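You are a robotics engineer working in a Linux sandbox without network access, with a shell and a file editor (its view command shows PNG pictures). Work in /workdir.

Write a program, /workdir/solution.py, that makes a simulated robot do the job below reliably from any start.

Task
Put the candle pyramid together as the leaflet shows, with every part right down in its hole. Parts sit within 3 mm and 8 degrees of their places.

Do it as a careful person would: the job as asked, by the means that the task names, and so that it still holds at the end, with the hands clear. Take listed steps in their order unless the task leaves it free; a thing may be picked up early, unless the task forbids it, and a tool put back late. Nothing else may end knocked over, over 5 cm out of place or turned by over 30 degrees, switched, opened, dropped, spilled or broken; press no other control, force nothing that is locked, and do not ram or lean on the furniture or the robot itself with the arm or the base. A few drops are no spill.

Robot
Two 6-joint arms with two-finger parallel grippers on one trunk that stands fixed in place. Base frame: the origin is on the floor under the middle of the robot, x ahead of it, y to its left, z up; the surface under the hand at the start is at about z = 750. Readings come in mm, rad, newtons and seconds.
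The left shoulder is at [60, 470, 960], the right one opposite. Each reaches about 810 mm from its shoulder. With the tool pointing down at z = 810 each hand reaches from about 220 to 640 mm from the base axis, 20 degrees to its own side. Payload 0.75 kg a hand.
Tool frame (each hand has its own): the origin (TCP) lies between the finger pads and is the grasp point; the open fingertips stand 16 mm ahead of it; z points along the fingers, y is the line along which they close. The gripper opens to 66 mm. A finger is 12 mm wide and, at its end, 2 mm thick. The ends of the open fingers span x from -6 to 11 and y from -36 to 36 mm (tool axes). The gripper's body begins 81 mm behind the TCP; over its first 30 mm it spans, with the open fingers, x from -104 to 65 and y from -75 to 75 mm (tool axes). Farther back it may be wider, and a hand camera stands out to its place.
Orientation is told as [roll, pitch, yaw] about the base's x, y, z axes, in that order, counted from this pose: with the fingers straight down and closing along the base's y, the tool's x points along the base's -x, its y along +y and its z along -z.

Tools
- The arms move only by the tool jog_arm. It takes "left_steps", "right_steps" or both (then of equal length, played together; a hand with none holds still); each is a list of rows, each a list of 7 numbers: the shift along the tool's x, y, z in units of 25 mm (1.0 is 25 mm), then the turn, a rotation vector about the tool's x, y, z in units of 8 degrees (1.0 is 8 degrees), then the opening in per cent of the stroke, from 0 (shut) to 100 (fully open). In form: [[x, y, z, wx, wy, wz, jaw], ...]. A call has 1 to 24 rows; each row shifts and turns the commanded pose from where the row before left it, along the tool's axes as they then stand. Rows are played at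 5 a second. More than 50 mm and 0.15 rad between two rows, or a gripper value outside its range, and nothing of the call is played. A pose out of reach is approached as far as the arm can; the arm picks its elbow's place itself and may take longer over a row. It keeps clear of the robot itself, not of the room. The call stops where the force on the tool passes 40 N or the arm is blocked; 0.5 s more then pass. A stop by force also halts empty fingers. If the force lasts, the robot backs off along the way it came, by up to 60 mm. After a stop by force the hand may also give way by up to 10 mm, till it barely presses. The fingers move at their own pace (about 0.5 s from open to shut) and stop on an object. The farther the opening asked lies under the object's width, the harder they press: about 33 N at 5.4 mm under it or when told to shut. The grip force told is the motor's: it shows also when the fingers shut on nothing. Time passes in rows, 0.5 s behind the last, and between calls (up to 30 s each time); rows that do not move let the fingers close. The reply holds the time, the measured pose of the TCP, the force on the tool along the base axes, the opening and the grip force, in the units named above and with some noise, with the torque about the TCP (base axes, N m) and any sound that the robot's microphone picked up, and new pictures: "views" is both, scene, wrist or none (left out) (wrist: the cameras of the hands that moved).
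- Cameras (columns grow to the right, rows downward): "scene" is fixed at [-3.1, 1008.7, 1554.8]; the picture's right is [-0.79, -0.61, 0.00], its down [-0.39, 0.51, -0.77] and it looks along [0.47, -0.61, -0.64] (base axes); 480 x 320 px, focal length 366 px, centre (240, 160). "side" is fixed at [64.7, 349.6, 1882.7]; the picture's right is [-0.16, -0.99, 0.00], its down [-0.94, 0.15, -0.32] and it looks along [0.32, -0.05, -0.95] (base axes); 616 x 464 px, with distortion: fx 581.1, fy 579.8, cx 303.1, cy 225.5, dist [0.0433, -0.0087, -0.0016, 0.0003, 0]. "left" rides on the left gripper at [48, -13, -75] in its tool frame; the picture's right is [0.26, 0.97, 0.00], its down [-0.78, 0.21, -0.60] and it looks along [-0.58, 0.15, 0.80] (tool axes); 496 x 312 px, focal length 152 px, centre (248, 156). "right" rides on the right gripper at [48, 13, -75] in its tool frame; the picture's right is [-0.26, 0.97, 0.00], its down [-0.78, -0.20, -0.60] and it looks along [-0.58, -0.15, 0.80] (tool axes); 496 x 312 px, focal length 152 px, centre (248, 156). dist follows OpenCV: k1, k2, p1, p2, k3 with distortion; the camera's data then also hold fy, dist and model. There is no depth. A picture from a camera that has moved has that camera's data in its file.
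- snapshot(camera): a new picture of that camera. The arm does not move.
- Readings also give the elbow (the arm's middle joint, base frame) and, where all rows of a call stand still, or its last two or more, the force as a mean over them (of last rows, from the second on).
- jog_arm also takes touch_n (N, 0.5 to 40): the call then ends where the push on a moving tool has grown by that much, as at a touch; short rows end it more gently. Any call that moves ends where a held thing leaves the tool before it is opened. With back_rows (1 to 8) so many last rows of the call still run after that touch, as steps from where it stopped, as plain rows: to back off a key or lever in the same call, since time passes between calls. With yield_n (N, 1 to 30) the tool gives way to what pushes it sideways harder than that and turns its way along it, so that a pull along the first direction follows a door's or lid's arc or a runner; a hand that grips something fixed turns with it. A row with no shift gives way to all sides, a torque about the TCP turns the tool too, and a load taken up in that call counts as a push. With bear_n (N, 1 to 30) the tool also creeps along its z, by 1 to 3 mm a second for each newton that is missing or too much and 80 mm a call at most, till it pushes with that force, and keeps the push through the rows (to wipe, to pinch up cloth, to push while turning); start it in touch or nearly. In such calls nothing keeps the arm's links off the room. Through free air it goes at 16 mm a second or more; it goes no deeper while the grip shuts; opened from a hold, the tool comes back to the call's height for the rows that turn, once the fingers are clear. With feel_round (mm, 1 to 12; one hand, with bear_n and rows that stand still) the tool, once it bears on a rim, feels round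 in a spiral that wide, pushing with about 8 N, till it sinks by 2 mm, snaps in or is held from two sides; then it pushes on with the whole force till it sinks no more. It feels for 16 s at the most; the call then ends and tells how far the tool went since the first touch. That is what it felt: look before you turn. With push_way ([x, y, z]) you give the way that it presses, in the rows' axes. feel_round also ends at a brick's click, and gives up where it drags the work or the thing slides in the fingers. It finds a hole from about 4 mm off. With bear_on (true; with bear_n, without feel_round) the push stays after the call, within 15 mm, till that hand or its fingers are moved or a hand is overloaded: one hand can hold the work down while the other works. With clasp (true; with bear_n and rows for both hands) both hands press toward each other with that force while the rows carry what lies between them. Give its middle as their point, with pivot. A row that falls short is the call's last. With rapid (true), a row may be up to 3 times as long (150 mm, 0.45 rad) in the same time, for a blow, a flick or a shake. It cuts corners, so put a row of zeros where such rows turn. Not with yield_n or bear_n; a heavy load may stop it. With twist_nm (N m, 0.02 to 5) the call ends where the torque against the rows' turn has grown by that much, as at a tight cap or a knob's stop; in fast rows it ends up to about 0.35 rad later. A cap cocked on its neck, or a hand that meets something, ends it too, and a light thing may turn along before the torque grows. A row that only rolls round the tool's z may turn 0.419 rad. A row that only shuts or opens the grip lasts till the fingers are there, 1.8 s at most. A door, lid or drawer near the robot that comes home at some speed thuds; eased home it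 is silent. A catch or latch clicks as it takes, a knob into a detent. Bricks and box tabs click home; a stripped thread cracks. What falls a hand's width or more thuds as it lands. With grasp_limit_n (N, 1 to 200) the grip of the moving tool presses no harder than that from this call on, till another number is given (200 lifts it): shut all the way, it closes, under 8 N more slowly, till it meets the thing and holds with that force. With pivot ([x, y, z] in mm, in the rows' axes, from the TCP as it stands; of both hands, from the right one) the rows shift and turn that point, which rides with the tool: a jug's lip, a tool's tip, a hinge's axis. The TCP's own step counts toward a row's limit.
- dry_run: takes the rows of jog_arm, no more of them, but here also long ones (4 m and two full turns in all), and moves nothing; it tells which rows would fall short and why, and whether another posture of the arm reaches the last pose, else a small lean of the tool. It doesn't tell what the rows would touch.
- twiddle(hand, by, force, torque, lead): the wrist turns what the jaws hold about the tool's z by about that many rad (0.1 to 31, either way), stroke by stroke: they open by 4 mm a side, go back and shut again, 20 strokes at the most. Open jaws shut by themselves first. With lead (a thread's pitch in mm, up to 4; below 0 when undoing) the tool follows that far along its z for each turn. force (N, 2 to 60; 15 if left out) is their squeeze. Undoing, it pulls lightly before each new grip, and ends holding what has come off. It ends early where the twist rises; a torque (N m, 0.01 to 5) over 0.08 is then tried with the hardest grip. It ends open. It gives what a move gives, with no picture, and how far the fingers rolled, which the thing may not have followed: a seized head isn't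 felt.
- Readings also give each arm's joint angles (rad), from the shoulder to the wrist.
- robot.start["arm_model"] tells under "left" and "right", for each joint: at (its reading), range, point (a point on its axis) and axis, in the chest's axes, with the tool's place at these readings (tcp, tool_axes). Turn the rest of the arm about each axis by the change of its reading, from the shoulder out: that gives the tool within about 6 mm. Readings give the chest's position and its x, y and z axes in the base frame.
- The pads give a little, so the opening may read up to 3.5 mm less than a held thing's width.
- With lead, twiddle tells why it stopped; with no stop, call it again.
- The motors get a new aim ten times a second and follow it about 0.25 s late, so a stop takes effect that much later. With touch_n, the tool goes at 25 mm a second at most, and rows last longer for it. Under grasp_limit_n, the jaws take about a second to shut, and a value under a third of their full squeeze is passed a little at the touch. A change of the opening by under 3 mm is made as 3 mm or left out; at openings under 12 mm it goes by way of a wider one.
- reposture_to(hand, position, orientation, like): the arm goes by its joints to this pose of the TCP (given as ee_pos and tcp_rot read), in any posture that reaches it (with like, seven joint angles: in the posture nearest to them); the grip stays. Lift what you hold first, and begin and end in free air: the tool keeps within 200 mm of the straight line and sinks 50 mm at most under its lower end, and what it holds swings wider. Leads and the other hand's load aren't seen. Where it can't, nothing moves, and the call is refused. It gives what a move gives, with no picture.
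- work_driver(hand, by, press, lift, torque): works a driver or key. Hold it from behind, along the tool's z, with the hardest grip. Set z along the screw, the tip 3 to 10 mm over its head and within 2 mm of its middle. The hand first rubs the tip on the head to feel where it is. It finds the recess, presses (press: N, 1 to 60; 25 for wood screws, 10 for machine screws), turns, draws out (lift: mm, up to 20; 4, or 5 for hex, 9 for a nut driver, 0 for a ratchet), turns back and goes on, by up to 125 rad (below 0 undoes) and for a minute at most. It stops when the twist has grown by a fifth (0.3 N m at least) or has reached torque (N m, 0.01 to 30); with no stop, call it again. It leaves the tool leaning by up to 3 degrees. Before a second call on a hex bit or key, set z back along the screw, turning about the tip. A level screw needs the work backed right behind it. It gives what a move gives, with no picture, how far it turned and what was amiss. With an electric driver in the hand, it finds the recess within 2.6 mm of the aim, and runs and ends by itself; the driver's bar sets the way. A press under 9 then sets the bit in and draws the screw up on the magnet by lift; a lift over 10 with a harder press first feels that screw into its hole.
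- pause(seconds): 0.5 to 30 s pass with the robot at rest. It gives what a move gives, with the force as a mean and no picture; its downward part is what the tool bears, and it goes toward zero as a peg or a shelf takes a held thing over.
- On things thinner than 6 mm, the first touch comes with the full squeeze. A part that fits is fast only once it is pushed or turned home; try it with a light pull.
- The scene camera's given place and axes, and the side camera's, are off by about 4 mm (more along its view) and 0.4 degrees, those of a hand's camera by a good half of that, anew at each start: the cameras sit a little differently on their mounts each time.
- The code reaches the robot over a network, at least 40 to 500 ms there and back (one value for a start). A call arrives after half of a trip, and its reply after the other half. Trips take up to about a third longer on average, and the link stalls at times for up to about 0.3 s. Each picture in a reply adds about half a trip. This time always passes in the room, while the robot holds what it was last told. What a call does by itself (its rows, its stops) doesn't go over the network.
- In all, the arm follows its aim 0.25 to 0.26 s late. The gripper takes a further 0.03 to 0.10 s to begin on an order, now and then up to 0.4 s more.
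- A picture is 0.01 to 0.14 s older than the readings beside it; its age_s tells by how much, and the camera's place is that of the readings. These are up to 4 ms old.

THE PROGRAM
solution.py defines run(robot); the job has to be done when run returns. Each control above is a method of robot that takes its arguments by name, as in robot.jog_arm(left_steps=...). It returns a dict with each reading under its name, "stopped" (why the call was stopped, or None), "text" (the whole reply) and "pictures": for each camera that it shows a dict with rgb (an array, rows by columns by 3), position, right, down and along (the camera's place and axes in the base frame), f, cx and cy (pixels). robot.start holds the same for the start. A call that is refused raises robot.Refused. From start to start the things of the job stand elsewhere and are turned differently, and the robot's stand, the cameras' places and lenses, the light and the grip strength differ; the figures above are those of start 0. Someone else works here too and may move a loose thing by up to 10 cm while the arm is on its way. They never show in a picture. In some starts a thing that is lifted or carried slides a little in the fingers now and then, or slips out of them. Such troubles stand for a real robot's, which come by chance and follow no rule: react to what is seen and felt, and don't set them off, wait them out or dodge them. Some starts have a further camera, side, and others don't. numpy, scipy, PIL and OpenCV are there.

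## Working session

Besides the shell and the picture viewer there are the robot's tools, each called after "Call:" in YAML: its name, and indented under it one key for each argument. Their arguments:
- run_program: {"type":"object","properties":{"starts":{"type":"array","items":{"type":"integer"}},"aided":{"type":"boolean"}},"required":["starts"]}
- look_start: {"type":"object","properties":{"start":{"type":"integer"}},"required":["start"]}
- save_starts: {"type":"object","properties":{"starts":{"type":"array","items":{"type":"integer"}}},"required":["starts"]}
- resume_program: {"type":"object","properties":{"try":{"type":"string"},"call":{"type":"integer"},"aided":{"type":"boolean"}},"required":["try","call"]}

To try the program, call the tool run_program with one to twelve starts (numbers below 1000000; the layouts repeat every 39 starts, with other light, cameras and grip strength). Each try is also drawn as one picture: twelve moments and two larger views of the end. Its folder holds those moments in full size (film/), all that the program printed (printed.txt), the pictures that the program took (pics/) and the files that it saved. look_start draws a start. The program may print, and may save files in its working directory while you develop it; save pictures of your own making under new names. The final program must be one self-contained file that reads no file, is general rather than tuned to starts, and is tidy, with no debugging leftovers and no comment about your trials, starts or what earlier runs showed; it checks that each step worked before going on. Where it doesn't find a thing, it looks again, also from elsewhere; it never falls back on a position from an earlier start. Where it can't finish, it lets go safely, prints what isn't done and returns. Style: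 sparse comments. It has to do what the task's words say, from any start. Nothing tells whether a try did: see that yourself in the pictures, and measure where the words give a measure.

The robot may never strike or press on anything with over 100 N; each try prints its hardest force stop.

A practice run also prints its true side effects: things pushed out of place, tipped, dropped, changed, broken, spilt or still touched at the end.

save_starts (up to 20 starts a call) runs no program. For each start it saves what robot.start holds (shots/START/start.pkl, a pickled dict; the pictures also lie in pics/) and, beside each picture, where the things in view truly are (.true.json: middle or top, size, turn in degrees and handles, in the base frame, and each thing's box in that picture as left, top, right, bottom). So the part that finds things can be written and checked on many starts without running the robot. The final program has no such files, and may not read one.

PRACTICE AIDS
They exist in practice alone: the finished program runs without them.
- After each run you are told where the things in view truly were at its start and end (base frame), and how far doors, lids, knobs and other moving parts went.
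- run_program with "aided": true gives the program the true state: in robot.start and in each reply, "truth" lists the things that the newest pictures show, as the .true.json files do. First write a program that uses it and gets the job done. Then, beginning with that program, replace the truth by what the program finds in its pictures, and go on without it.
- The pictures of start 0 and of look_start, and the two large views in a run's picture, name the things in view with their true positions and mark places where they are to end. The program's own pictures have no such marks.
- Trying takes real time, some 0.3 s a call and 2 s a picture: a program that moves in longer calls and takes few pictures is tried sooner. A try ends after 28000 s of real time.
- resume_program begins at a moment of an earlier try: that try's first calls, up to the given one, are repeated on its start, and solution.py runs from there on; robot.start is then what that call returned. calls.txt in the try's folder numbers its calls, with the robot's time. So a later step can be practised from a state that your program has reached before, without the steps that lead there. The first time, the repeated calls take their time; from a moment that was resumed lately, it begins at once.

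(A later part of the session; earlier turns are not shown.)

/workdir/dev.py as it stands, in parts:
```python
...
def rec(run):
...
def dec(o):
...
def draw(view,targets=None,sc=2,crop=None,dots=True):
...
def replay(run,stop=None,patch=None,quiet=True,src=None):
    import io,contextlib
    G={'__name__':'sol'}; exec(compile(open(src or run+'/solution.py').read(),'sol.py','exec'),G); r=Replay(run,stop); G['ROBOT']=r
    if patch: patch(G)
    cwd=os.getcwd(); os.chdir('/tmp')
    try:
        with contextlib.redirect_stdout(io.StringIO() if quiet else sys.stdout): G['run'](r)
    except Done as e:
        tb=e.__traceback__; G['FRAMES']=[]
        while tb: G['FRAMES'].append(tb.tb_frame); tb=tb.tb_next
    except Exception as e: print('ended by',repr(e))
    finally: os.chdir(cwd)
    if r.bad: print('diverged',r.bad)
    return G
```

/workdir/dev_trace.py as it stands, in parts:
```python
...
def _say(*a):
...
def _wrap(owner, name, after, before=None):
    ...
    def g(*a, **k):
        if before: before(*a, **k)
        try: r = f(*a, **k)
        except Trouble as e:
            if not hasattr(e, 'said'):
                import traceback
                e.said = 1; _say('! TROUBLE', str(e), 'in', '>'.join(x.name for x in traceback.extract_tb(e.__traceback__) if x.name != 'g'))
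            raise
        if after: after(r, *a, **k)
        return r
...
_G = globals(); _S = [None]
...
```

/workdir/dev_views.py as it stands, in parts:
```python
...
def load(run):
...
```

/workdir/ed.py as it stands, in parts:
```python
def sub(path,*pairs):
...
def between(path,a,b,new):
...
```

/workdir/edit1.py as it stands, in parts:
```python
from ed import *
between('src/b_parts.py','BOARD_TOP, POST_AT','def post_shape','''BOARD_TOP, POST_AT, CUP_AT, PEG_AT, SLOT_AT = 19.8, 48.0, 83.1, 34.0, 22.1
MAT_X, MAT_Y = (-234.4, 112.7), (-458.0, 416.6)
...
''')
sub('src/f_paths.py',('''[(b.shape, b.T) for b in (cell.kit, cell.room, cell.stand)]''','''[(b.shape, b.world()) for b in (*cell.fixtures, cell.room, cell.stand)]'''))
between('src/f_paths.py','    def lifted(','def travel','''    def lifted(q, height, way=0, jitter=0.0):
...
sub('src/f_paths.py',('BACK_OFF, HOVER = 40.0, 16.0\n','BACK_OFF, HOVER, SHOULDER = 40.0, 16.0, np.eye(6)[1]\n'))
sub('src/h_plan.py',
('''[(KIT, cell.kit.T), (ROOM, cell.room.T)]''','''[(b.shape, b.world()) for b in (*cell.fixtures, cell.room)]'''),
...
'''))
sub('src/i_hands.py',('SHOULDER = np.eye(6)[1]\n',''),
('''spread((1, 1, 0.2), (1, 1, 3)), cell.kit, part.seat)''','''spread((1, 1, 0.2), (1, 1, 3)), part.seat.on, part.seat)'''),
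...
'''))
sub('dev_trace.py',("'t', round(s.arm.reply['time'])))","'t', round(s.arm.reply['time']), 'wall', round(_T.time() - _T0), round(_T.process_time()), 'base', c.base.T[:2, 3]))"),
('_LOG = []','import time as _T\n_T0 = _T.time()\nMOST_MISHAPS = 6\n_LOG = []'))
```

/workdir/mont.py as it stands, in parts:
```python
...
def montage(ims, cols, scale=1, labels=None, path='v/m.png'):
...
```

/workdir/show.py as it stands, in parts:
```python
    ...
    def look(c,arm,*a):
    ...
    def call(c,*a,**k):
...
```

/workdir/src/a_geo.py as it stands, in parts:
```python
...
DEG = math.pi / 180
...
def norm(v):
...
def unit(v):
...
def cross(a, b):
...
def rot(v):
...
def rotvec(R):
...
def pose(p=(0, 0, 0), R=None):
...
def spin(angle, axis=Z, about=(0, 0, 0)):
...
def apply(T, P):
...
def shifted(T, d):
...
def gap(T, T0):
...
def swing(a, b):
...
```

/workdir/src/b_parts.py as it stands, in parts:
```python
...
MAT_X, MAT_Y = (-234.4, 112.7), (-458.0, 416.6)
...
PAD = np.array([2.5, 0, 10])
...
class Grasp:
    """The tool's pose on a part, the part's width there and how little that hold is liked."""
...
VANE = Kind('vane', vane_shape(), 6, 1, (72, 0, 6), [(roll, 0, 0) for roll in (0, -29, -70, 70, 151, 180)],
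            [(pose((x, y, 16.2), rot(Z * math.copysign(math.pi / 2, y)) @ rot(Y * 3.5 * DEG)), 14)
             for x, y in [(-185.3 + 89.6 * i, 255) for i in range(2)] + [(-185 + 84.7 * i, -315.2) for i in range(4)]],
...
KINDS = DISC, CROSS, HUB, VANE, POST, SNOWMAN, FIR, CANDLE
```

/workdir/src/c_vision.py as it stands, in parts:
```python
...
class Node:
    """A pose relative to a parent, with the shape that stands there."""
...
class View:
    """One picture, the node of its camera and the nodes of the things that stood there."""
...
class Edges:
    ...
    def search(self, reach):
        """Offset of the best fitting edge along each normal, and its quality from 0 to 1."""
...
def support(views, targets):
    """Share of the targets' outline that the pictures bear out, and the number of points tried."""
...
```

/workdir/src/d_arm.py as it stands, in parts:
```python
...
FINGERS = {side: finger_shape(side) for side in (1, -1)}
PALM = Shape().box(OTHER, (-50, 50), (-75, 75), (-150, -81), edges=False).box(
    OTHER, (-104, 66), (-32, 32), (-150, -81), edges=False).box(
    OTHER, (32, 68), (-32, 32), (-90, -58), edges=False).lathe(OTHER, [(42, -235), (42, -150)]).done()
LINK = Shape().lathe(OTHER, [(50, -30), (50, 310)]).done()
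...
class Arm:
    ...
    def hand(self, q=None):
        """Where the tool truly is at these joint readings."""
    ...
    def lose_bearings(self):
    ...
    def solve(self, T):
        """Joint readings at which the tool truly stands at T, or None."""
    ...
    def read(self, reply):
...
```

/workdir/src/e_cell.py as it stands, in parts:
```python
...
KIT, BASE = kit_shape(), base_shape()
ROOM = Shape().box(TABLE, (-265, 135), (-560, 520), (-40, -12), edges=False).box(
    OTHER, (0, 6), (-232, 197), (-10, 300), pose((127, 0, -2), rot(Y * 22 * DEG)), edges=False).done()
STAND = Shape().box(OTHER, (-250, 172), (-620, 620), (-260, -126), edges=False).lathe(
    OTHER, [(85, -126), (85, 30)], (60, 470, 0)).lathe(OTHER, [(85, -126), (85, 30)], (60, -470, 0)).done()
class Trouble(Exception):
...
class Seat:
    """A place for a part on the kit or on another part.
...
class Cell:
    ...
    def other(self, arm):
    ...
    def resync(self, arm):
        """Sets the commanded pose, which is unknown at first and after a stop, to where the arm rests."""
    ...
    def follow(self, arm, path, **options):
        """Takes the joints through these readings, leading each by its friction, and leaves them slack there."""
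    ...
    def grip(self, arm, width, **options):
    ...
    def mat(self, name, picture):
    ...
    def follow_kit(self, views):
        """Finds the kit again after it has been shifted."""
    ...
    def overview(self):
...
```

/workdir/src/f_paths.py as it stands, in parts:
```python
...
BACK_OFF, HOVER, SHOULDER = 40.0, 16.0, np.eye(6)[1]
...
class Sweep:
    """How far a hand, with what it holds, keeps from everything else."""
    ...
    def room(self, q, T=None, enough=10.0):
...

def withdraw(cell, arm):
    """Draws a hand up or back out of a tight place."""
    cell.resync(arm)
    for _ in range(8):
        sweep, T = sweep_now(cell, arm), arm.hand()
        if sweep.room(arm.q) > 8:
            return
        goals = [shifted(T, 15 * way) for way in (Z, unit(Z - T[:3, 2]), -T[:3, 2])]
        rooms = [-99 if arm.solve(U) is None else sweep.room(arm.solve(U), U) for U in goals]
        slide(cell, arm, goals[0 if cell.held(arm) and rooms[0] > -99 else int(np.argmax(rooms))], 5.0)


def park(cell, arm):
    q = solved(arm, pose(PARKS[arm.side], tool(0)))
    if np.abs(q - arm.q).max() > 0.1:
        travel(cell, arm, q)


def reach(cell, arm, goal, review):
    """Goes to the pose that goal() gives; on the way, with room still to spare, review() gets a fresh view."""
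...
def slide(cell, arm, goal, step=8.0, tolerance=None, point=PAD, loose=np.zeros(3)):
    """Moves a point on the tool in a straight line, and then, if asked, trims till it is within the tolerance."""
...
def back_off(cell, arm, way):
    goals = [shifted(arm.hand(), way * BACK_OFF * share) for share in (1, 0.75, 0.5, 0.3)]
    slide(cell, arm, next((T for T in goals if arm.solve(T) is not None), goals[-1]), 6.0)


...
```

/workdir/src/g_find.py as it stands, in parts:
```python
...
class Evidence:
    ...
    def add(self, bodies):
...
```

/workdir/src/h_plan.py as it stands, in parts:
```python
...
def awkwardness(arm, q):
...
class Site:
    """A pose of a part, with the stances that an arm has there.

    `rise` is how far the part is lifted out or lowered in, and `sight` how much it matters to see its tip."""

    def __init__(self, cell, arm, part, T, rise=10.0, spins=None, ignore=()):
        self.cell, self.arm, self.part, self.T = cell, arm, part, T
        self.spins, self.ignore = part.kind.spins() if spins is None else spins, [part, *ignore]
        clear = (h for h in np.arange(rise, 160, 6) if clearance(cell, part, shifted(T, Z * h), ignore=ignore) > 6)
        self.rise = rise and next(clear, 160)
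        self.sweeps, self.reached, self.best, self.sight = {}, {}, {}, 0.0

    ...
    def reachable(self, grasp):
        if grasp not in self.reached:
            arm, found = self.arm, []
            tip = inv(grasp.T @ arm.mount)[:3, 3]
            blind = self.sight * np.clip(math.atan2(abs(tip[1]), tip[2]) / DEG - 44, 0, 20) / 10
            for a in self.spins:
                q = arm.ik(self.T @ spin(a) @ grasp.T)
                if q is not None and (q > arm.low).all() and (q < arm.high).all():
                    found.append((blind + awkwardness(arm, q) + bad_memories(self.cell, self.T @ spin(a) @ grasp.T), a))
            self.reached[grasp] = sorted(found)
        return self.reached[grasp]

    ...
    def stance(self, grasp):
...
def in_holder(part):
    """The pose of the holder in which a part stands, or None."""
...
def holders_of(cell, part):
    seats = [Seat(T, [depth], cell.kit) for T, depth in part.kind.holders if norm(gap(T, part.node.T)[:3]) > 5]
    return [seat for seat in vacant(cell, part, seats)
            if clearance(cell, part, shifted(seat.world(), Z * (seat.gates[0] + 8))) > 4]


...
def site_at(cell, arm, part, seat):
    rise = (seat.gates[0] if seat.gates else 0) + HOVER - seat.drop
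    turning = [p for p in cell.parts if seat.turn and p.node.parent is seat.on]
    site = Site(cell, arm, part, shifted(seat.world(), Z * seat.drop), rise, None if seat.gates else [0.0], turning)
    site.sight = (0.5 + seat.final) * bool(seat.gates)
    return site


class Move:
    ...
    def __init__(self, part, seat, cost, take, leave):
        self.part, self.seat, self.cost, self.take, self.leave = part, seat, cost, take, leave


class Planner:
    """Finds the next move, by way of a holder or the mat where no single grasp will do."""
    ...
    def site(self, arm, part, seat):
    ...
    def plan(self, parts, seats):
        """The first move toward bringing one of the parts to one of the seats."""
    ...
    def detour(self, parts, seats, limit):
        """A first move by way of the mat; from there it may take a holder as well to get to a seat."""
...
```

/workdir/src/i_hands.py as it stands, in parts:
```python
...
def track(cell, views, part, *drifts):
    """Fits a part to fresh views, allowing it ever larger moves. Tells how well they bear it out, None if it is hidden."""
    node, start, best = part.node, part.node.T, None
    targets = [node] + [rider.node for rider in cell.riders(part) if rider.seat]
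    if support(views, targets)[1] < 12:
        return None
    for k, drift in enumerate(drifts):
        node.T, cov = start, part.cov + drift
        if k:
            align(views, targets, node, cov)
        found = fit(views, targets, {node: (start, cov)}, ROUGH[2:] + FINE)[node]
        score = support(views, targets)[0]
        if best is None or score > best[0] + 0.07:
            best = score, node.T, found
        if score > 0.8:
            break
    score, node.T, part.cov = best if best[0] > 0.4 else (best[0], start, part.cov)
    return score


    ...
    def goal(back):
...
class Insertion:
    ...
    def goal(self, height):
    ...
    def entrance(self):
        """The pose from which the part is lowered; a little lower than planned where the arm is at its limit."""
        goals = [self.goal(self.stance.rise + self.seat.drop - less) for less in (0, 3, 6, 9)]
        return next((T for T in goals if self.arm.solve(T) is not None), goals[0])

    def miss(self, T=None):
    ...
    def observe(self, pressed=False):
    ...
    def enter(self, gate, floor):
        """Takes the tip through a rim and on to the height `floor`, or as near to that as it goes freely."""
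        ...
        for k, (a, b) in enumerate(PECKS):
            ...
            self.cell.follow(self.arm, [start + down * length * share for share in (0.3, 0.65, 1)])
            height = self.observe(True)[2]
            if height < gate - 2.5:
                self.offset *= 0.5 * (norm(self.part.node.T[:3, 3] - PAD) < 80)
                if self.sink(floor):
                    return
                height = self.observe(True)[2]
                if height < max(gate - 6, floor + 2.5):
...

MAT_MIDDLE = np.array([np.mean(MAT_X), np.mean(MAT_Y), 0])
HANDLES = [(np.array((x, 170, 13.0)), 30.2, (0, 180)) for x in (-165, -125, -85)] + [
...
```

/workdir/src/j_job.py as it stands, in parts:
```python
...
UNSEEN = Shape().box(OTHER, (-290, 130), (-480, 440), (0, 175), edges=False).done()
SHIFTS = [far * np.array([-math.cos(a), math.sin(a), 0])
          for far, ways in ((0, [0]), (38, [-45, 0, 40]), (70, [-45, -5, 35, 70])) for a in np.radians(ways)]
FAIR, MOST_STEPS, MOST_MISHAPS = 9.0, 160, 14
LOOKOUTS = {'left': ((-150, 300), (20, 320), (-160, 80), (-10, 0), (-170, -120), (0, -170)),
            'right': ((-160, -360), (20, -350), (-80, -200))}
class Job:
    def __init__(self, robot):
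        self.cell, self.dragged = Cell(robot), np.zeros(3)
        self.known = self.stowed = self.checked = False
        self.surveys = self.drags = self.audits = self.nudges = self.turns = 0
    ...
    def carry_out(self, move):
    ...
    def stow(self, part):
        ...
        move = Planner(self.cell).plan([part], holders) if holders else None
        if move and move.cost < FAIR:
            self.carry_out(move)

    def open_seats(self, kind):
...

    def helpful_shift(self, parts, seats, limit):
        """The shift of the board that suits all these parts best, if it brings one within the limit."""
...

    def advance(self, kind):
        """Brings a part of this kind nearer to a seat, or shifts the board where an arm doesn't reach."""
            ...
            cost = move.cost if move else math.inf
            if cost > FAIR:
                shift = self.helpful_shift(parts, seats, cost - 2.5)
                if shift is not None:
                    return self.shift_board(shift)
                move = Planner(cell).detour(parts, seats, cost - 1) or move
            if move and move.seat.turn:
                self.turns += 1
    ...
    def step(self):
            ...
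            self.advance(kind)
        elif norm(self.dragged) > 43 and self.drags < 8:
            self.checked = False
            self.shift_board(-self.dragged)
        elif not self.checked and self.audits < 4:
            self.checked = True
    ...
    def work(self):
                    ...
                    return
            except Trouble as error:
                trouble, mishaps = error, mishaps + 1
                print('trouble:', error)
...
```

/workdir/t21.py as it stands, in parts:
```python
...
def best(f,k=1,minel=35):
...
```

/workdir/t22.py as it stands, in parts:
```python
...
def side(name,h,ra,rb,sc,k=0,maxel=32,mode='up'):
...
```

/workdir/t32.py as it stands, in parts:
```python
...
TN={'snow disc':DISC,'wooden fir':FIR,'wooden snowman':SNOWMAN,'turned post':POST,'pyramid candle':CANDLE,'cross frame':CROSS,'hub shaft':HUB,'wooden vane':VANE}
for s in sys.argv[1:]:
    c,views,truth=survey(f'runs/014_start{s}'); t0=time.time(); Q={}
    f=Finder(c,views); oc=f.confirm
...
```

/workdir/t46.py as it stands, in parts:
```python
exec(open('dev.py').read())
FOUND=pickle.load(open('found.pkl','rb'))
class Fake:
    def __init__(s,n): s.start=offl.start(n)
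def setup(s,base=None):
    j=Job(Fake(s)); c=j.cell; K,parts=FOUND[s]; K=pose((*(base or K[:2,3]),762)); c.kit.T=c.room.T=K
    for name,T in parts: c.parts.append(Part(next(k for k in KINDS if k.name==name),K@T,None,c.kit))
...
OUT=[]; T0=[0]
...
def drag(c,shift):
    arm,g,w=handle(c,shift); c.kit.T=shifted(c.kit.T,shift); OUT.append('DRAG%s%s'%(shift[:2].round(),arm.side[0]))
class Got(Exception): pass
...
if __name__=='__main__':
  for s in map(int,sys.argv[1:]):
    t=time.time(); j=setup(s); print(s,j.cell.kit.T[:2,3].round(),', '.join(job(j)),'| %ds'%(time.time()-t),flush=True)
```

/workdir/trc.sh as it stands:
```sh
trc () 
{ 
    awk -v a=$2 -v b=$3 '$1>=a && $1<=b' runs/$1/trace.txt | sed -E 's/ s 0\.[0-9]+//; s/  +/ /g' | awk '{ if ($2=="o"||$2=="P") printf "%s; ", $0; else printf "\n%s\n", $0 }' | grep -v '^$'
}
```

```bash
cd /workdir && python raw.py 025_start5 1030,1032,1034 2.2 "(130,30,355,230)"; python fl.py 025_start5 1026 1036 left vane,hub | cut -c1-200; python pk.py 025
```

```text
1026 snap [(' shaft', [478, 282, 887]), ('n vane', [546, 260, 946]), ('n vane', [410, 304, 946]), ('n vane', [492, 212, 946])]
1027 jog_ 3 t1483.5 [473.5, 320.1, 992.0] [ -5.4 -42.4 104.5] F [1.7, -1.2, 0.4] w 3.1 [] 
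1028 jog_ 3 t1484.7 [473.4, 320.2, 992.0] [ -5.4 -42.4 104.5] F [1.3, -1.9, -0.2] w 3.1 [] 
1029 jog_ 3 t1485.9 [473.0, 320.1, 992.2] [ -5.3 -42.5 104.5] F [2.2, -1.8, 1.2] w 3.1 [] 
1030 snap [(' shaft', [478, 282, 887]), ('n vane', [546, 260, 946]), ('n vane', [410, 304, 946]), ('n vane', [492, 212, 946])]
1031 jog_ 5 t1488.1 [473.1, 320.0, 985.6] [ -4.5 -43.  103.8] F [1.7, -2.0, 0.0] w 3.1 [] 
1032 snap [(' shaft', [478, 282, 887]), ('n vane', [546, 260, 946]), ('n vane', [410, 304, 946]), ('n vane', [492, 212, 946])]
1033 jog_ 8 t1490.8 [473.0, 320.8, 981.3] [ -5.4 -37.9 105.1] F [2.4, -1.3, 4.6] w 3.1 [] 
1034 snap [(' shaft', [479, 281, 887]), ('n vane', [547, 260, 946]), ('n vane', [411, 301, 946]), ('n vane', [495, 211, 946])]
1035 snap [(' shaft', [479, 281, 887]), ('n vane', [548, 260, 946]), ('n vane', [411, 301, 946]), ('n vane', [495, 211, 946])]
1036 snap [(' shaft', [479, 281, 887]), ('n vane', [548, 260, 946]), ('n vane', [411, 301, 946]), ('n vane', [495, 211, 946]), ('n vane', [531, 330, 946]), ('n vane', [466, 344, 942]), ('n vane', [558
snow ok 6 aim [-0.3  0. ]±[0.2 0.2] in [-0.7 -0.1 -5.1]±[0.2 0.2 0.8] | fail 1 aim [ 0.3 -0.3]±[0. 0.] P [ 1.1 -0.2  0.4]±[0. 0. 0.]
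fir ok 6 aim [ 0.2 -0.1]±[0.3 0.3] in [-0.6 -0.1 -5.7]±[0.9 0.6 0.9] | fail 1 aim [-0.2 -0.3]±[0. 0.] P [ 0.7  0.6 -0.4]±[0. 0. 0.]
snowm ok 6 aim [0.3 0.2]±[0.5 0.8] in [ 0.1  0.6 -5. ]±[1.1 1.4 0.5] | fail 6 aim [0.1 0.2]±[0.4 0.7] P [1.  1.  0.1]±[0.8 1.  0.2]
post ok 17 aim [-0.2 -0.1]±[0.3 0.3] in [-0.6  0.1 -3.7]±[0.3 0.3 0.6] | fail 10 aim [-0.1  0.2]±[0.6 0.3] P [-0.   0.1 -0.9]±[0.9 0.3 2. ]
     02514 1 in [-0.8  0.3]±[0. 0.] fail 3 [-0.7 -0.1 -2. ]±[0.2 0.2 0.3]
     02521 4 in [-0.8  0.2]±[0.2 0.3] fail 0 -
     02522 3 in [-0.7 -0. ]±[0.3 0.1] fail 1 [-0.5 -0.  -2.3]±[0. 0. 0.]
     02526 3 in [-0.4 -0. ]±[0.3 0.2] fail 3 [0.3 0.4 0.8]±[1.  0.2 2.3]
     0255 3 in [-0.5  0.2]±[0.1 0.2] fail 1 [-0.1  0.3 -2.5]±[0. 0. 0.]
     0259 3 in [-0.2 -0. ]±[0.2 0.3] fail 2 [ 0.6  0.  -0.2]±[1.1 0.2 1.8]
cross ok 6 aim [-0.1  0.1]±[0.4 0.2] in [-1.   0.1 -6.2]±[0.5 0.4 0.7] | fail 0 aim - P -
candl ok 6 aim [0.1 0. ]±[0.3 0.4] in [-0.8 -0.  -3.2]±[0.5 0.2 0.4] | fail 25 aim [0.  0.1]±[0.4 0.4] P [-0.2 -0.  -0.7]±[0.9 0.7 1.6]
     02514 0 in - fail 4 [-0.8  0.1 -1.6]±[0.1 0.2 0.4]
     02521 1 in [-1.3  0.2]±[0. 0.] fail 4 [ 0.1 -0.1 -0.4]±[1.  0.6 2.3]
     02522 2 in [-0.3 -0.3]±[0.6 0.2] fail 2 [ 0.4  0.1 -1.3]±[0.7 0.5 0.9]
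     02526 0 in - fail 5 [-0.6 -0.  -0.9]±[0.3 0.6 1.2]
     0255 1 in [-0.8  0.1]±[0. 0.] fail 4 [-0.8  0.7 -0.6]±[0.9 0.5 2.3]
     0259 2 in [-1.   0.1]±[0.3 0. ] fail 6 [ 0.6 -0.5  0. ]±[0.7 0.6 0.9]
vane ok 34 aim [0.1 0.1]±[0.4 0.3] in [ 0.2  0.1 -5.1]±[0.5 0.3 1. ] | fail 17 aim [0.1 0.1]±[0.2 0.3] P [ 0.1  0.1 -1.2]±[0.5 0.5 0.7]
```

View /workdir/v/m.png

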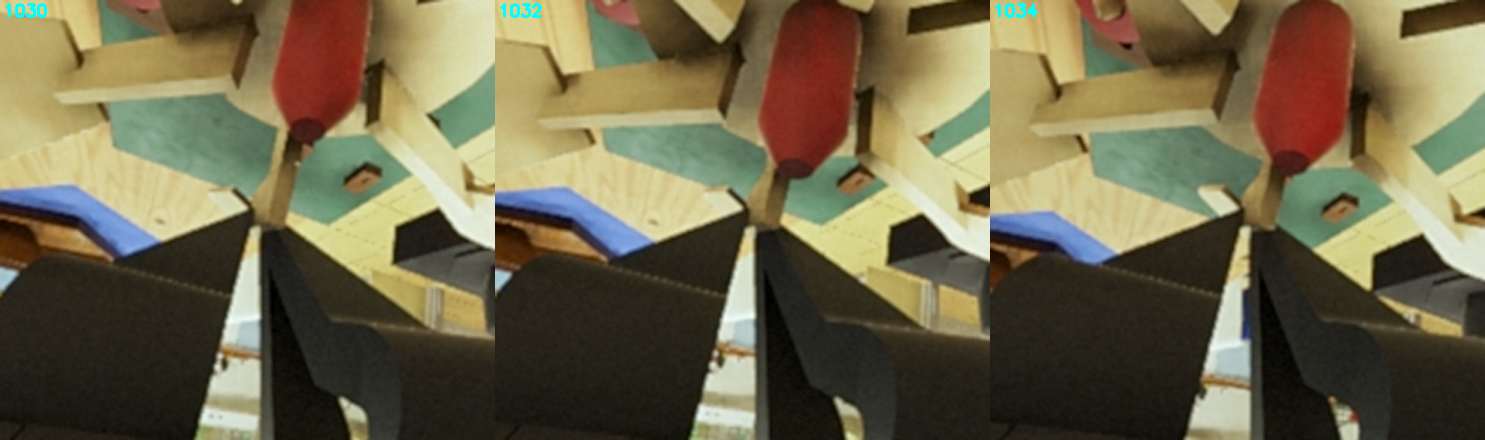

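```bash
cd /workdir && grep -h -B3 "left the tool\|play$" runs/0[12]*/trace.txt | cut -c1-170; grep -l "left the tool" runs/*/trace.txt; python fl.py 025_start5 724 731 left vane | cut -c1-220; . ./trc.sh; trc 025_start5 756 790 | head -3
```

```text
828  sunk [0.3,-0.4,0.2]
831  seated candle [0,-0.1,-0.1] t 0.4 s 0.89
831 == take hub shaft l [65,-173,0] tilt 2 g [-2,162] 40 tool 40 c 0.1 t 1133
846 ! stopped stopped in row 10 (left hand): the held thing left the tool; the commanded pose is now the measured one
846 ! TROUBLE the hub shaft is not where it was in take>slide>follow>play
--
870 == take vane l [-185,-316,17] tilt 4 g [23,10] 10 tool 6 c 1 t 1612
902  taken w 2.9 [0,0.1,-0.5,0.4,0,-0.2] s 0.8
902 -- leave final [21,2,185] tool 10 c 0.3
904 ! stopped stopped in row 8 (left hand): the held thing left the tool; the commanded pose is now the measured one
904 ! TROUBLE the vane is not where it was in run>reach>travel>follow>play
--
802 == take vane l [-186,255,16] tilt 3 g [23,10] 10 tool 7 c 1.7 t 1165
818  taken w 2.9 [0.1,-0.1,-0.4,0.4,0.3,0.1] s 0.89
818 -- leave final [18,-9,186] tool 11 c 0.2
820 ! stopped stopped in row 10 (left hand): the held thing left the tool; the commanded pose is now the measured one
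820 ! TROUBLE the vane is not where it was in run>reach>travel>follow>play
--
709  sunk [-2.3,0.7,-1.2]
712  seated hub shaft [-0.2,0.1,0] t 1 s 0.52
712 == take vane l [-185,-315,20] tilt 5 g [23,11] 30 tool 25 c 1.1 t 938 wall 1174 114 base [-0.9,-0.2]
728 ! stopped stopped in row 7 (left hand): the held thing left the tool; the commanded pose is now the measured one
728 ! TROUBLE the vane is not where it was in take>slide>follow>play
runs/023_start35/trace.txt
runs/024_start0/trace.txt
runs/024_start35/trace.txt
runs/025_start5/trace.txt
724 jog_ 3 t985.2 [337.2, -95.3, 788.1] [  1.8 -23.5 -92.7] F [2.2, -3.0, -0.4] w 23.8 [] 
725 jog_ 3 t986.4 [337.7, -95.7, 788.3] [  1.9 -23.6 -92.8] F [0.7, 0.9, -0.4] w 23.8 [] 
726 snap [('n vane', [340, 545, 777]), ('n vane', [430, 545, 777]), ('n vane', [340, -124, 777])]
727 jog_ 3 t988.0 [337.9, -95.4, 788.7] [  2.  -23.6 -92.8] F [0.9, -0.9, 0.1] w 3.1 [] 
728 jog_ 7 t989.8 [338.4, -95.8, 813.4] [  2.2 -23.7 -92.9] F [0.4, -0.8, -0.1] w 0.0 [] stopped in row 7 (left hand): the held thing left the tool; the commanded pose is now the measured one
729 snap [('n vane', [340, 545, 777]), ('n vane', [430, 545, 777]), ('n vane', [342, -126, 777])]
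730 snap [('n vane', [340, 545, 777]), ('n vane', [430, 545, 777]), ('n vane', [342, -126, 777])]
731 jog_ 3 t993.0 [337.9, -94.9, 813.0] [  2.1 -23.5 -92.9] F [-1.0, 1.8, 0.0] w 30.1 [] 
756 == survey 19 seated 13
756 == take vane l [-96,255,16] tilt 4 g [23,10] 0 tool 4 c 2.6 t 1034 wall 1288 156 base [0,-0.4]
771 taken w 3.1 [0.5,0,0.3,-0.1,-0.1,0.3]
```

```bash
cd /workdir && cat > pk2.py <<'E'
import sys,glob,re,numpy as np,collections
G={'snow':[18.4],'fir':[8],'snowman':[8],'post':[15],'cross':[18],'candle':[12.4],'hub':[101.1,17],'vane':[15]}
R={'candle':[16],'vane':[14],'hub':[30],'post':[15],'snow':[19]}
H=collections.defaultdict(list)
for f in sorted(sum((glob.glob('runs/%s*/trace.txt'%a) for a in sys.argv[1:]),[])):
    prev=''
    for l in open(f):
        w=l.split()
        if w[1]=='==' and w[2]=='take': kind=w[3]; arm=re.search(r' ([lr]) \[',l).group(1)
        if w[1]=='--': final=w[3]=='final'
        if w[1]=='P' and prev=='o':
            z=eval(w[2])[2]; gs=G[kind] if final else R.get(kind,G[kind]); g=min(gs,key=lambda g:abs(g-z))
            H[kind+('' if final else '>')+('%d'%g if kind=='hub' else '')].append(z-g)
        prev=w[1]
for k,v in H.items(): print(k,len(v),'in %d'%sum(x<-2.5 for x in v),'|',' '.join('%.1f'%x for x in sorted(v) if x>-4))
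E
python pk2.py 025; . ./trc.sh; trc 025_start14 29 166 | cut -c1-1500
```

```text
snow 7 in 6 | -3.5 0.7
fir 7 in 6 | -0.4
snowman 12 in 6 | -0.1 -0.1 -0.1 0.1 0.1 0.4
post 27 in 24 | -3.9 -3.8 -3.6 -3.6 -0.9 -0.3 1.8
cross 6 in 6 | 
candle 31 in 24 | -3.8 -3.8 -3.8 -3.4 -3.3 -2.8 -2.7 -2.6 -2.5 -1.8 -1.7 -1.5 -1.5 0.9 1.3
candle> 7 in 4 | -2.8 -1.7 0.7 1.6
hub101 10 in 6 | -2.9 -0.1 0.0 0.1 0.1
hub17 6 in 6 | -3.9
vane 52 in 35 | -3.9 -3.9 -3.6 -3.4 -2.8 -2.1 -2.0 -1.8 -1.7 -1.7 -1.6 -1.5 -1.2 -1.2 -1.1 -1.0 -1.0 -1.0 -0.9 -0.8 -0.6 1.3
vane> 17 in 3 | -2.6 -2.4 -2.0 -0.8 -0.7 -0.7 -0.6 -0.5 -0.5 -0.4 -0.2 -0.2 -0.1 0.1 0.5
hub>30 1 in 1 | 
29 == survey 19 seated 0
29 == take hub shaft l [121,-135,33] tilt 90 g [0,159] 70 tool 30 c 0.5 t 48 wall 56 17 base [-0.1,-0.1]
44 taken w 13.7 [0.4,0.1,-0.2,0.1,1.3,-0.3]
44 -- leave relay [64,-175,0] tool 70 c 1.9
48 ! unsure look 0
51 ! unsure look 0.5
51 o [-1.2,-0.2,42.8] t 0.3; 
61 ! unsure look 0.76
61 o [0.1,0.2,34.1] t 0.6; 
63 ! unsure look 0.81
63 P [0.6,0.2,30.3] t 0.2; 
71 ! unsure look 0.73
71 o [-0.4,-0.4,32.4] t 0.2; 
73 ! unsure look 0.76
73 P [-0.1,-0.3,30.3] t 0.1; 
76 ! unsure look 0.78
76 o [-0.2,-0.2,31.7] t 0.2 off [1,0.3]; 
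78 ! unsure look 0.68
78 P [0.5,-0.2,29.9] t 0.1 off [1,0.3]; 
85 ! unsure look 0.64
85 o [0,0,32.5] t 0.2 off [-1,-0.3]; 
87 ! unsure look 0
87 P [0.9,0.3,30.1] t 0.6 off [-1,-0.3]; 
98 ! unsure look 0.19
98 o [-0.1,-0.5,31.9] t 0.5 off [-0.3,1]; 
100 ! unsure look 0
100 P [0.7,-0.2,29.9] t 0.9 off [-0.3,1]; 
107 ! unsure look 0
107 o [-0.7,-0.3,34.1] t 0.4 off [0.3,-1]; 
116 ! unsure look 0
116 o [0.7,-2.2,31.4] t 0.5 off [0.3,-1]; 
126 ! unsure look 0.28
126 o [-1,-0.5,32.8] t 0.5 off [0.3,-1]; 
135 ! unsure look 0
135 o [-0.8,-1.6,34.9] t 0.8 off [0.3,-1]; 
137 ! unsure look 0
137 P [-0.2,-1.5,29.7] t 1.3 off [0.3,-1]; 
148 ! unsure look 0
148 o [-0.4,-0.5,32.5] t 0.2 off [1.9,0.5]; 
157 ! unsure look 0
157 o [-0.3,-0.5,32] t 0.3 off [1.9,0.5]; 
159 ! unsure look 0.64
159 P [-0.8,-1.6,21.8] t 0.6 off [1.9,0.5]; 
163 sunk [0,-0.7,-0.2]
166 seated hub shaft [1.5,-0.4,0.1] t 2.9
166 == take snow disc l [-214,-116,0] tilt 35 g [0,40] 15 tool 20 c 1.1 t 267 wall 318 24 base [-0.2,0.4]
```

```bash
cd /workdir && python raw.py 025_start14 51,61,107,148 1.45; grep -h -A2 "take hub shaft" runs/02[3-5]*/trace.txt | grep -v "^--$" | grep -v "unsure" | cut -c1-120 | grep -A2 "tilt [0-9][0-9]"
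```

```text
735 == take hub shaft l [26,-268,132] tilt 139 g [0,112] 110 tool 29 c 0.4 t 1306
749  taken w 21.1 [0,-0.2,-0.4,0.2,-0.3,0.5] s 0.73
749 -- leave relay [-107,436,7] tool 32 c 0.5
762 == take hub shaft l [-107,436,6] tilt 79 g [-2,162] 40 tool 39 c 0.3 t 1394
769 ! replan
769 == take hub shaft l [-108,445,-7] tilt 73 g [-2,162] 40 tool 33 c 0.3 t 1411
788  taken w 13.7 [-1.9,0.1,-1.2,-0.1,0,0.1] s 0.65
788 -- leave final [0,0,40] tool 40 c 0.3
1446 == take hub shaft l [119,-200,34] tilt 90 g [0,159] 60 tool 34 c 1 t 1787
1461  taken w 13.6 [-0.1,0,-1.6,-0.1,0,0.2] s 0.67
1461 -- leave final [0,0,40] tool 60 c 1
--
29 == take hub shaft l [121,-135,33] tilt 90 g [0,159] 70 tool 30 c 0.5 t 48 wall 56 17 base [-0.1,-0.1]
44  taken w 13.7 [0.4,0.1,-0.2,0.1,1.3,-0.3] s 0.62
44 -- leave relay [64,-175,0] tool 70 c 1.9
--
825 == take hub shaft l [120,-200,35] tilt 90 g [0,159] 50 tool 45 c 0.5 t 1093 wall 1375 211 base [-0.9,0.4]
843  taken w 13.7 [1.3,0,-2.7,-0.4,0.5,-0.5] s 0.56
843 -- leave final [-1,0,39] tool 50 c 0.5
--
29 == take hub shaft r [27,-167,3] tilt 76 g [-3,161] 60 tool 26 c 0.5 t 50 wall 58 18 base [0,0.1]
57  taken w 13.6 [-0.5,-0.2,-0.1,-0.3,-0.2,0.5] s 0.76
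57 -- leave relay [65,-175,0] tool 60 c 1.9
--
29 == take hub shaft l [-50,-258,34] tilt 90 g [-3,161] 50 tool 40 c 0.5 t 48 wall 63 17 base [0,0.1]
33 ! TROUBLE the hub shaft is not where it was in take>seize>reach>review>track_loose
35 ! forget hub shaft
729 == take hub shaft l [-55,-287,133] tilt 139 g [0,112] 120 tool 26 c 0.3 t 1264 wall 1655 291 base [-1.5,2.8]
749  taken w 19.6 [1.1,-0.2,0,-0.1,0.3,-0.2] s 0.78
749 -- leave relay [27,244,7] tool 42 c 0.5
800 == take hub shaft l [51,257,4] tilt 77 g [0,159] 20 tool 57 c 1.3 t 1410 wall 1785 304 base [-2.3,3]
817  taken w 13.8 [0.8,0,-1,0.3,-0.5,-0.1] s 0.7
817 -- leave final [-3,3,39] tool 20 c 0.8
```

View /workdir/v/m.png

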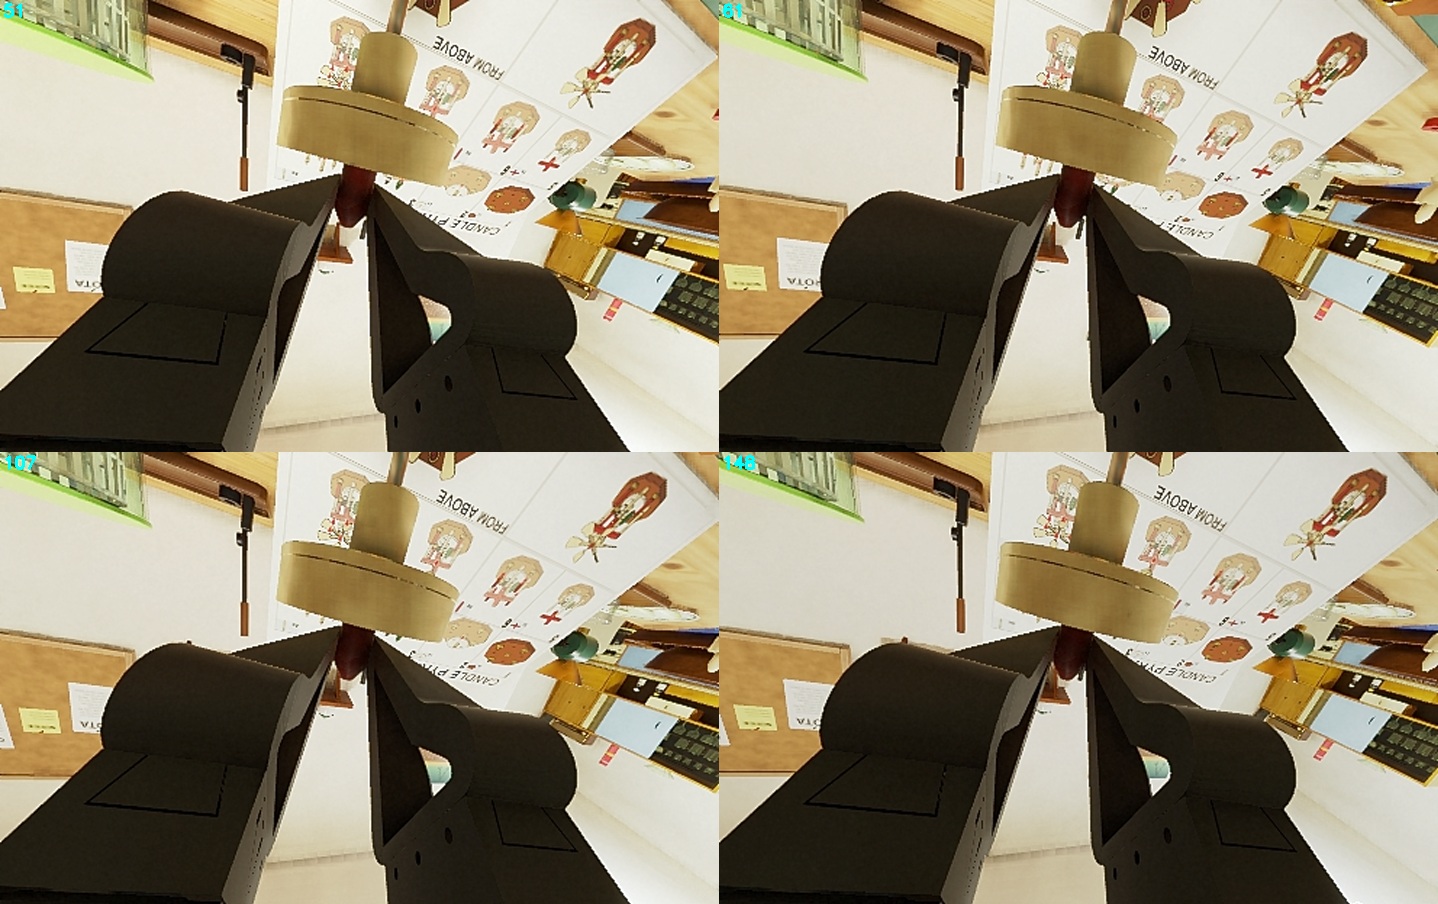

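```bash
cd /workdir && cat > tmp.py <<'E'
from ed import *
sub('src/h_plan.py',
('''            blind = self.sight * np.clip(math.atan2(abs(tip[1]), tip[2]) / DEG - 44, 0, 20) / 10
''','''            blind = self.aimed * min(max(math.atan2(abs(tip[1]), tip[2]) / DEG - 42, 0) / 10, 2.5) ** 2
'''),
('self.best, self.sight = {}, {}, {}, 0.0','self.best, self.aimed = {}, {}, {}, False'),
('''    site.sight = (0.5 + seat.final) * bool(seat.gates)''','''    site.aimed = bool(seat.gates)'''),
('''and `sight` how much it matters to see its tip.''','''and `aimed` tells that its tip has to be in view.'''),
('''    seats = [Seat(T, [depth], cell.kit) for T, depth in part.kind.holders if norm(gap(T, part.node.T)[:3]) > 5]
''','''    seats = [Seat(spin(1, rotvec(swing(T[:3, 2], Z)), apply(T, -8 * Z)) @ T, [depth], cell.kit)
             for T, depth in part.kind.holders if norm(gap(T, part.node.T)[:3]) > 5]
'''),
('''        self.part, self.seat, self.cost, self.take, self.leave = part, seat, cost, take, leave
''','''        self.part, self.seat, self.cost, self.take, self.leave = part, seat, cost, take, leave
        self.fair = cost < (9.0 if seat.final else 11.5)
'''))
sub('src/b_parts.py',('rot(Y * 3.5 * DEG)), 14)','rot(Y * 3.5 * DEG)), 13.6)'))
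sub('src/i_hands.py',
('''        score = support(views, targets)[0]
        if best is None or score > best[0] + 0.07:''','''        score, count = support(views, targets)
        if best is None or score > best[0] + 0.05 + 3 / (count + 1):'''),
('''            height = self.observe(True)[2]
            if height < gate - 2.5:
''','''            height = self.observe(True)[2]
            if gate - 2.5 < height < gate - 1.3:
                self.cell.follow(self.arm, [start + down * (length + more) for more in (1.5, 3)])
                height = self.observe(True)[2]
            if height < gate - 2.5:
'''))
between('src/i_hands.py','MAT_MIDDLE =',None,'''MAT_MIDDLE, MAT_GYRATION = np.array([np.mean(MAT_X), np.mean(MAT_Y), 0]), 270.0
HANDLES = [(np.array((x, y, z)), 30.2, (0, 180)) for x in (-165, -125, -85) for y, z in ((170, 13), (-245, 12))] + [
    (np.array((-170.4, -135, 13)), 40.2, (0, 90, 180, 270))]


def handle(cell, shift):
    """The arm, the tool's pose on the kit and the rack's width that pull the board this way and keep it straightest."""
    found, askew = [], gap(cell.kit.T, cell.room.T)[5]
    for arm, (at, width, headings) in itertools.product(cell.arms, HANDLES):
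        sweep, lever = Sweep(cell, arm, width + 22, alone=True), cell.kit.T[:3, :3] @ (at - MAT_MIDDLE)
        turn = 0.8 * cross(lever, shift)[2] / (MAT_GYRATION ** 2 + lever @ lever)
        for heading, tilt in itertools.product(headings, range(-20, 61, 10)):
            grasp = Grasp(at, heading * DEG, tilt, width, 0).T
            T = cell.kit.T @ grasp
            path = [arm.solve(shifted(T, d - T[:3, 2] * back)) for d in (0, 1.2 * shift) for back in (0, BACK_OFF)]
            if all(q is not None for q in path) and min(sweep.room(q) for q in path[:2]) > 2.5:
                cost = max(awkwardness(arm, q) for q in path) + abs(askew + turn) / (1.5 * DEG) + abs(tilt) / 60
                found.append((cost, len(found), arm, grasp, width))
    if not found:
        raise Trouble('the board has no free handle')
    return min(found)[2:]


def drag(cell, shift):
    """Pulls the kit's board across the table by one of its racks."""
    arm, grasp, width = handle(cell, shift)
    park(cell, cell.other(arm))
    arm.opening = (width + 22) / 0.66
    reach(cell, arm, lambda: cell.kit.T @ grasp @ pose(-BACK_OFF * Z), lambda view: None)
    for back in (15, 0):
        cell.look(arm)
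        slide(cell, arm, cell.kit.T @ grasp @ pose(-back * Z), 6.0, 1.2)
    cell.grip(arm, 0)
    start, lead = arm.hand(), 8 * unit(shift)
    try:
        for _ in range(4 if abs(arm.width - width) < 5 else 0):
            goals = [shifted(start, shift + lead * share) for share in (1, 0.5, 0)]
            slide(cell, arm, first_reached(arm, goals), 3.0)
            left = (shift - gap(arm.hand(), start)[:3]) * (1, 1, 0)
            lead = lead + left
            if norm(left) < 5 or norm(lead) > 45:
                break
    finally:
        cell.kit.T = shifted(cell.kit.T, gap(arm.hand(), start)[:3] * (1, 1, 0))
        cell.resync(arm)
        cell.grip(arm, width + 22)
    back_off(cell, arm, -arm.hand()[:3, 2])
    cell.follow_kit(cell.overview())
    for each in cell.arms:
        each.lose_bearings()
    cell.look(arm)
''')
sub('src/i_hands.py',('''        goals = [self.goal(self.stance.rise + self.seat.drop - less) for less in (0, 3, 6, 9)]
        return next((T for T in goals if self.arm.solve(T) is not None), goals[0])
''','''        return first_reached(self.arm, [self.goal(self.stance.rise + self.seat.drop - less) for less in (0, 3, 6, 9)])
'''))
sub('src/f_paths.py',('''def withdraw(''','''def first_reached(arm, goals):
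    return next((T for T in goals if arm.solve(T) is not None), goals[-1])


def withdraw('''),
('''    goals = [shifted(arm.hand(), way * BACK_OFF * share) for share in (1, 0.75, 0.5, 0.3)]
    slide(cell, arm, next((T for T in goals if arm.solve(T) is not None), goals[-1]), 6.0)
''','''    goals = [shifted(arm.hand(), way * BACK_OFF * share) for share in (1, 0.75, 0.5, 0.3)]
    slide(cell, arm, first_reached(arm, goals), 6.0)
'''))
between('src/j_job.py','SHIFTS =','LOOKOUTS','''SHIFTS = [far * np.array([-math.cos(a), math.sin(a), 0])
          for far, ways in ((0, [0]), (30, [0]), (64, [-40, 0, 35]), (100, [-25, 0, 25])) for a in np.radians(ways)]
NEAREST_BASE, MOST_STEPS, MOST_MISHAPS = 435.0, 160, 14
''')
sub('src/j_job.py',
('''        self.cell, self.dragged = Cell(robot), np.zeros(3)
''','''        self.cell, self.shifts_tried = Cell(robot), set()
'''),
('''        if move and move.cost < FAIR:
            self.carry_out(move)
''','''        if move and move.cost < 9:
            self.carry_out(move)
'''),
('''            if cost > FAIR:
                shift = self.helpful_shift(parts, seats, cost - 2.5)
                if shift is not None:
                    return self.shift_board(shift)
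                move = Planner(cell).detour(parts, seats, cost - 1) or move
''','''            if not (move and move.fair):
                shift = self.helpful_shift(parts, seats, cost - 2)
                if shift is not None:
                    return self.shift_board(shift)
            if cost > 9:
                move = Planner(cell).detour(parts, seats, cost - 1) or move
'''),
('''        elif norm(self.dragged) > 43 and self.drags < 8:
            self.checked = False
            self.shift_board(-self.dragged)
''','''        elif norm(self.dragged()) > 42 and self.drags < 20:
            self.checked = False
            self.shift_board(20 * unit(self.dragged()))
'''),
('''            except Trouble as error:
                trouble, mishaps = error, mishaps + 1''','''            except Exception as error:
                trouble, mishaps = error, mishaps + 1'''),
('''                park(cell, arm)
            except Trouble as error:''','''                park(cell, arm)
            except Exception as error:'''))
between('src/j_job.py','    def helpful_shift','    def advance','''    def dragged(self):
        return gap(self.cell.kit.T, self.cell.room.T)[:3] * (1, 1, 0)

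    def helpful_shift(self, parts, seats, limit):
        """The board's place, counted from where it stood at first, that suits these parts best; None if none helps."""
        cell, before, found = self.cell, self.cell.kit.T, []
        stage = sum(part.seat is not None for part in cell.parts)
        for k, to in enumerate(SHIFTS if self.drags < 12 else ()):
            T, way = shifted(cell.room.T, to), norm(to - self.dragged())
            if way > 20 and T[0, 3] > NEAREST_BASE and (stage, k) not in self.shifts_tried:
                cell.kit.T, planner = T, Planner(cell)
                try:
                    costs = [move.cost if move else math.inf for part in parts for move in [planner.plan([part], seats)]]
                finally:
                    cell.kit.T = before
                if min(costs) < limit:
                    found.append((np.minimum(costs, 18).mean() + (way + norm(to)) / 70, k))
        if not found:
            return None
        self.shifts_tried.add((stage, min(found)[1]))
        return SHIFTS[min(found)[1]] - 5 * X

    def shift_board(self, to):
        cell, self.nudges = self.cell, 0
        for part in [part for part in cell.parts if part.node.parent is cell.kit and not part.seat]:
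            if apply(part.node.T, part.kind.points)[:, 0].min() < MAT_X[0] - 10 and in_holder(part) is None:
                self.stow(part)
        for _ in range(4):
            way = to - self.dragged()
            if norm(way) > 12:
                self.drags += 1
                drag(cell, way / math.ceil(norm(way) / 72))

''')
open('dev_log.py','a').write('''

class _P(_pk.Pickler):
    def persistent_id(s, o):
        if isinstance(o, type) and _G.get(o.__name__) is o: return ('class', o.__name__)
        if isinstance(o, Kind): return ('kind', o.name)
        if isinstance(o, Shape): return ('shape', _shapes().index(o))
        if isinstance(o, _Rec) or isinstance(o, dict) and ('pictures' in o or 'text' in o): return ('none', 0)
def _shapes(): return [KIT, BASE, ROOM, STAND, LINK, PALM, FINGERS[1], FINGERS[-1], UNSEEN] + [k.shape for k in KINDS]
_JOB = [None, None]
def _dump(c, name, **k):
    if _JOB[1] == 'snapshot' or name == 'step':
        import io
        b = io.BytesIO(); _P(b).dump(_JOB[0])
        with open('states.pkl', 'ab') as f: _pk.dump((c.robot.n, name == 'step', b.getvalue()), f)
    _JOB[1] = name
_wrap(Job, '__init__', None, lambda j, r: _JOB.__setitem__(0, j))
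_wrap(Cell, 'call', None, _dump)
_wrap(Job, 'step', None, lambda j: _dump(j.cell, 'step'))
''')
sub('dev_trace.py',('''        except Trouble as e:''','''        except Exception as e:'''),("_say('! TROUBLE', str(e),","_say('! TROUBLE', str(e) if isinstance(e, Trouble) else traceback.format_exc(),"))
open('dev.py','a').write('''
def _shapes(): return [KIT, BASE, ROOM, STAND, LINK, PALM, FINGERS[1], FINGERS[-1], UNSEEN] + [k.shape for k in KINDS]
class _U(pickle.Unpickler):
    def persistent_load(s,p):
        return {'class':lambda:globals()[p[1]],'kind':lambda:next(k for k in KINDS if k.name==p[1]),'shape':lambda:_shapes()[p[1]],'none':lambda:None}[p[0]]()
def state(run,call,step=False):
    """The job as it stood at the last dump at or before this call."""
    import io
    f=open('runs/%s/states.pkl'%run,'rb'); last=None
    while 1:
        try: n,st,b=pickle.load(f)
        except EOFError: break
        if n>call: break
        if st or not step: last=b
    return _U(io.BytesIO(last)).load()
def pictures(run,calls):
    f=open('runs/%s/rec.pkl'%run,'rb'); out={}
    for n in range(max(calls)+1):
        o=pickle.load(f)[2]
        if n in calls: out[n]=dec(o)['pictures']
    return out
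def view_at(run,n,pic=None):
    j=state(run,n); c=j.cell; (name,p),=(pic or pictures(run,[n])[n]).items()
    if name in c.fixed: return j,View(p,c.fixed[name],c.mat(name,p),c.stage())
    arm=getattr(c,name); T=arm.node.T; bodies=[b for b in c.stage() if b is not arm.body]; arm.node.T=T
    return j,View(p,Node(arm.mount,arm.node),c.mat(name,p),bodies,arm.node)
''')
open('show.py','w').write('''exec(open('dev.py').read())
run=sys.argv[1]; want=[int(x) for x in sys.argv[2].split(',')]; sc=float(sys.argv[3]) if len(sys.argv)>3 else 1
crop=eval(sys.argv[4]) if len(sys.argv)>4 else None; P=pictures(run,want)
ims=[draw(view_at(run,n,P[n])[1],sc=sc,crop=crop,dots=not os.environ.get('RAW')) for n in want]
montage(ims,max(1,min(len(ims),int(1500//ims[0].shape[1]))),labels=want)
''')
s=open('t46.py').read()
s=s.replace("c.kit.T=shifted(c.kit.T,shift); OUT.append('DRAG%s%s'%(shift[:2].round(),arm.side[0]))",
"""at=apply(g,PAD); r=c.kit.T[:3,:3]@(at-MAT_MIDDLE); th=np.random.uniform(0.5,1.1)*cross(r,shift)[2]/(270**2+r@r); c.kit.T=shifted(c.kit.T@spin(th,Z,at),(shift+np.random.normal(size=3)*3)*(1,1,0)); OUT.append('DRAG%s%s(%d,%d)>%s %.0f'%(shift[:2].round(),arm.side[0],*at[:2],c.kit.T[:2,3].round(),gap(c.kit.T,c.room.T)[5]/DEG))""")
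s=s.replace("for s in map(int,sys.argv[1:]):\n    t=time.time(); j=setup(s);","for s in sys.argv[1:]:\n    t=time.time(); s=eval(s); j=setup(s) if isinstance(s,int) else setup(s[0],s[1:]);")
open('t46.py','w').write(s)
E
cp -r src /tmp/src_025; python tmp.py && sh build.sh && grep -n "FAIR\|self.dragged\b[^(]" src/*.py; (OMP_NUM_THREADS=1 timeout 570 python t46.py 9 12,525,340  > o1.txt 2>&1 &) ; OMP_NUM_THREADS=1 timeout 570 python t46.py 34 12,525,240 > o2.txt 2>&1; cat o1.txt o2.txt
```

```text
9 [575. 235.] hub >h 4.6(40/50), vaneR>h 4.1(28/0)[147s], DRAG[-48.  21.]l(-165,170)>[529. 265.] 2, DRAG[-49.  12.]l(-170,-135)>[483. 272.] -0, vane 1.8(10/10)[26s], vane 2.6(3/0), vane 2.9(6/10), vane 4.5(17/20), vane 8.0(36/40), vaneR>m 9.0(34/47), vane 1.7(30/30), DRAG[ 37. -15.]l(-165,170)>[513. 251.] -2, DRAG[44. -9.]l(-170,-135)>[552. 254.] 0, DRAG[  5. -11.]l(-125,170)>[557. 244.] 0 | 274s
34 [567. 137.] hub >h 8.5(37/60), vane>h 1.4(2/0)[116s], DRAG[-48.  21.]l(-165,170)>[528. 168.] 3, DRAG[-57.  11.]l(-170,-135)>[484. 163.] -2, DRAG[-13.  16.]l(-85,170)>[472. 181.] -1, vane 1.5(0/0), vane 3.2(7/10), vane 7.0(27/30), vaneR>h 7.9(4/0), vane 3.7(30/30), vane 7.9(46/50), vaneR>h 8.4(3/0), vane 3.8(30/30), DRAG[ 38. -18.]l(-170,-135)>[501. 169.] 1, DRAG[ 47. -24.]l(-165,170)>[534. 141.] -1, DRAG[15.  4.]r(-165,-245)>[546. 149.] 0 | 202s
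(12, 525, 240) [525. 240.] hub >h 5.4(34/60), candR>h 4.3(40/40), vane 2.5(25/30), vane 2.7(4/0), vane 5.8(36/40), vaneR>h 8.0(14/10), vane 3.1(20/20), DRAG[-69.   0.]l(-170,-135)>[465. 231.] -3, DRAG[-9.  9.]l(-85,170)>[454. 240.] -3, vaneR>h 7.2(14/10), vane 2.2(10/10), NO: there is no way to bring a vane to its place [[-256.0, 296.0]] | 93s
```

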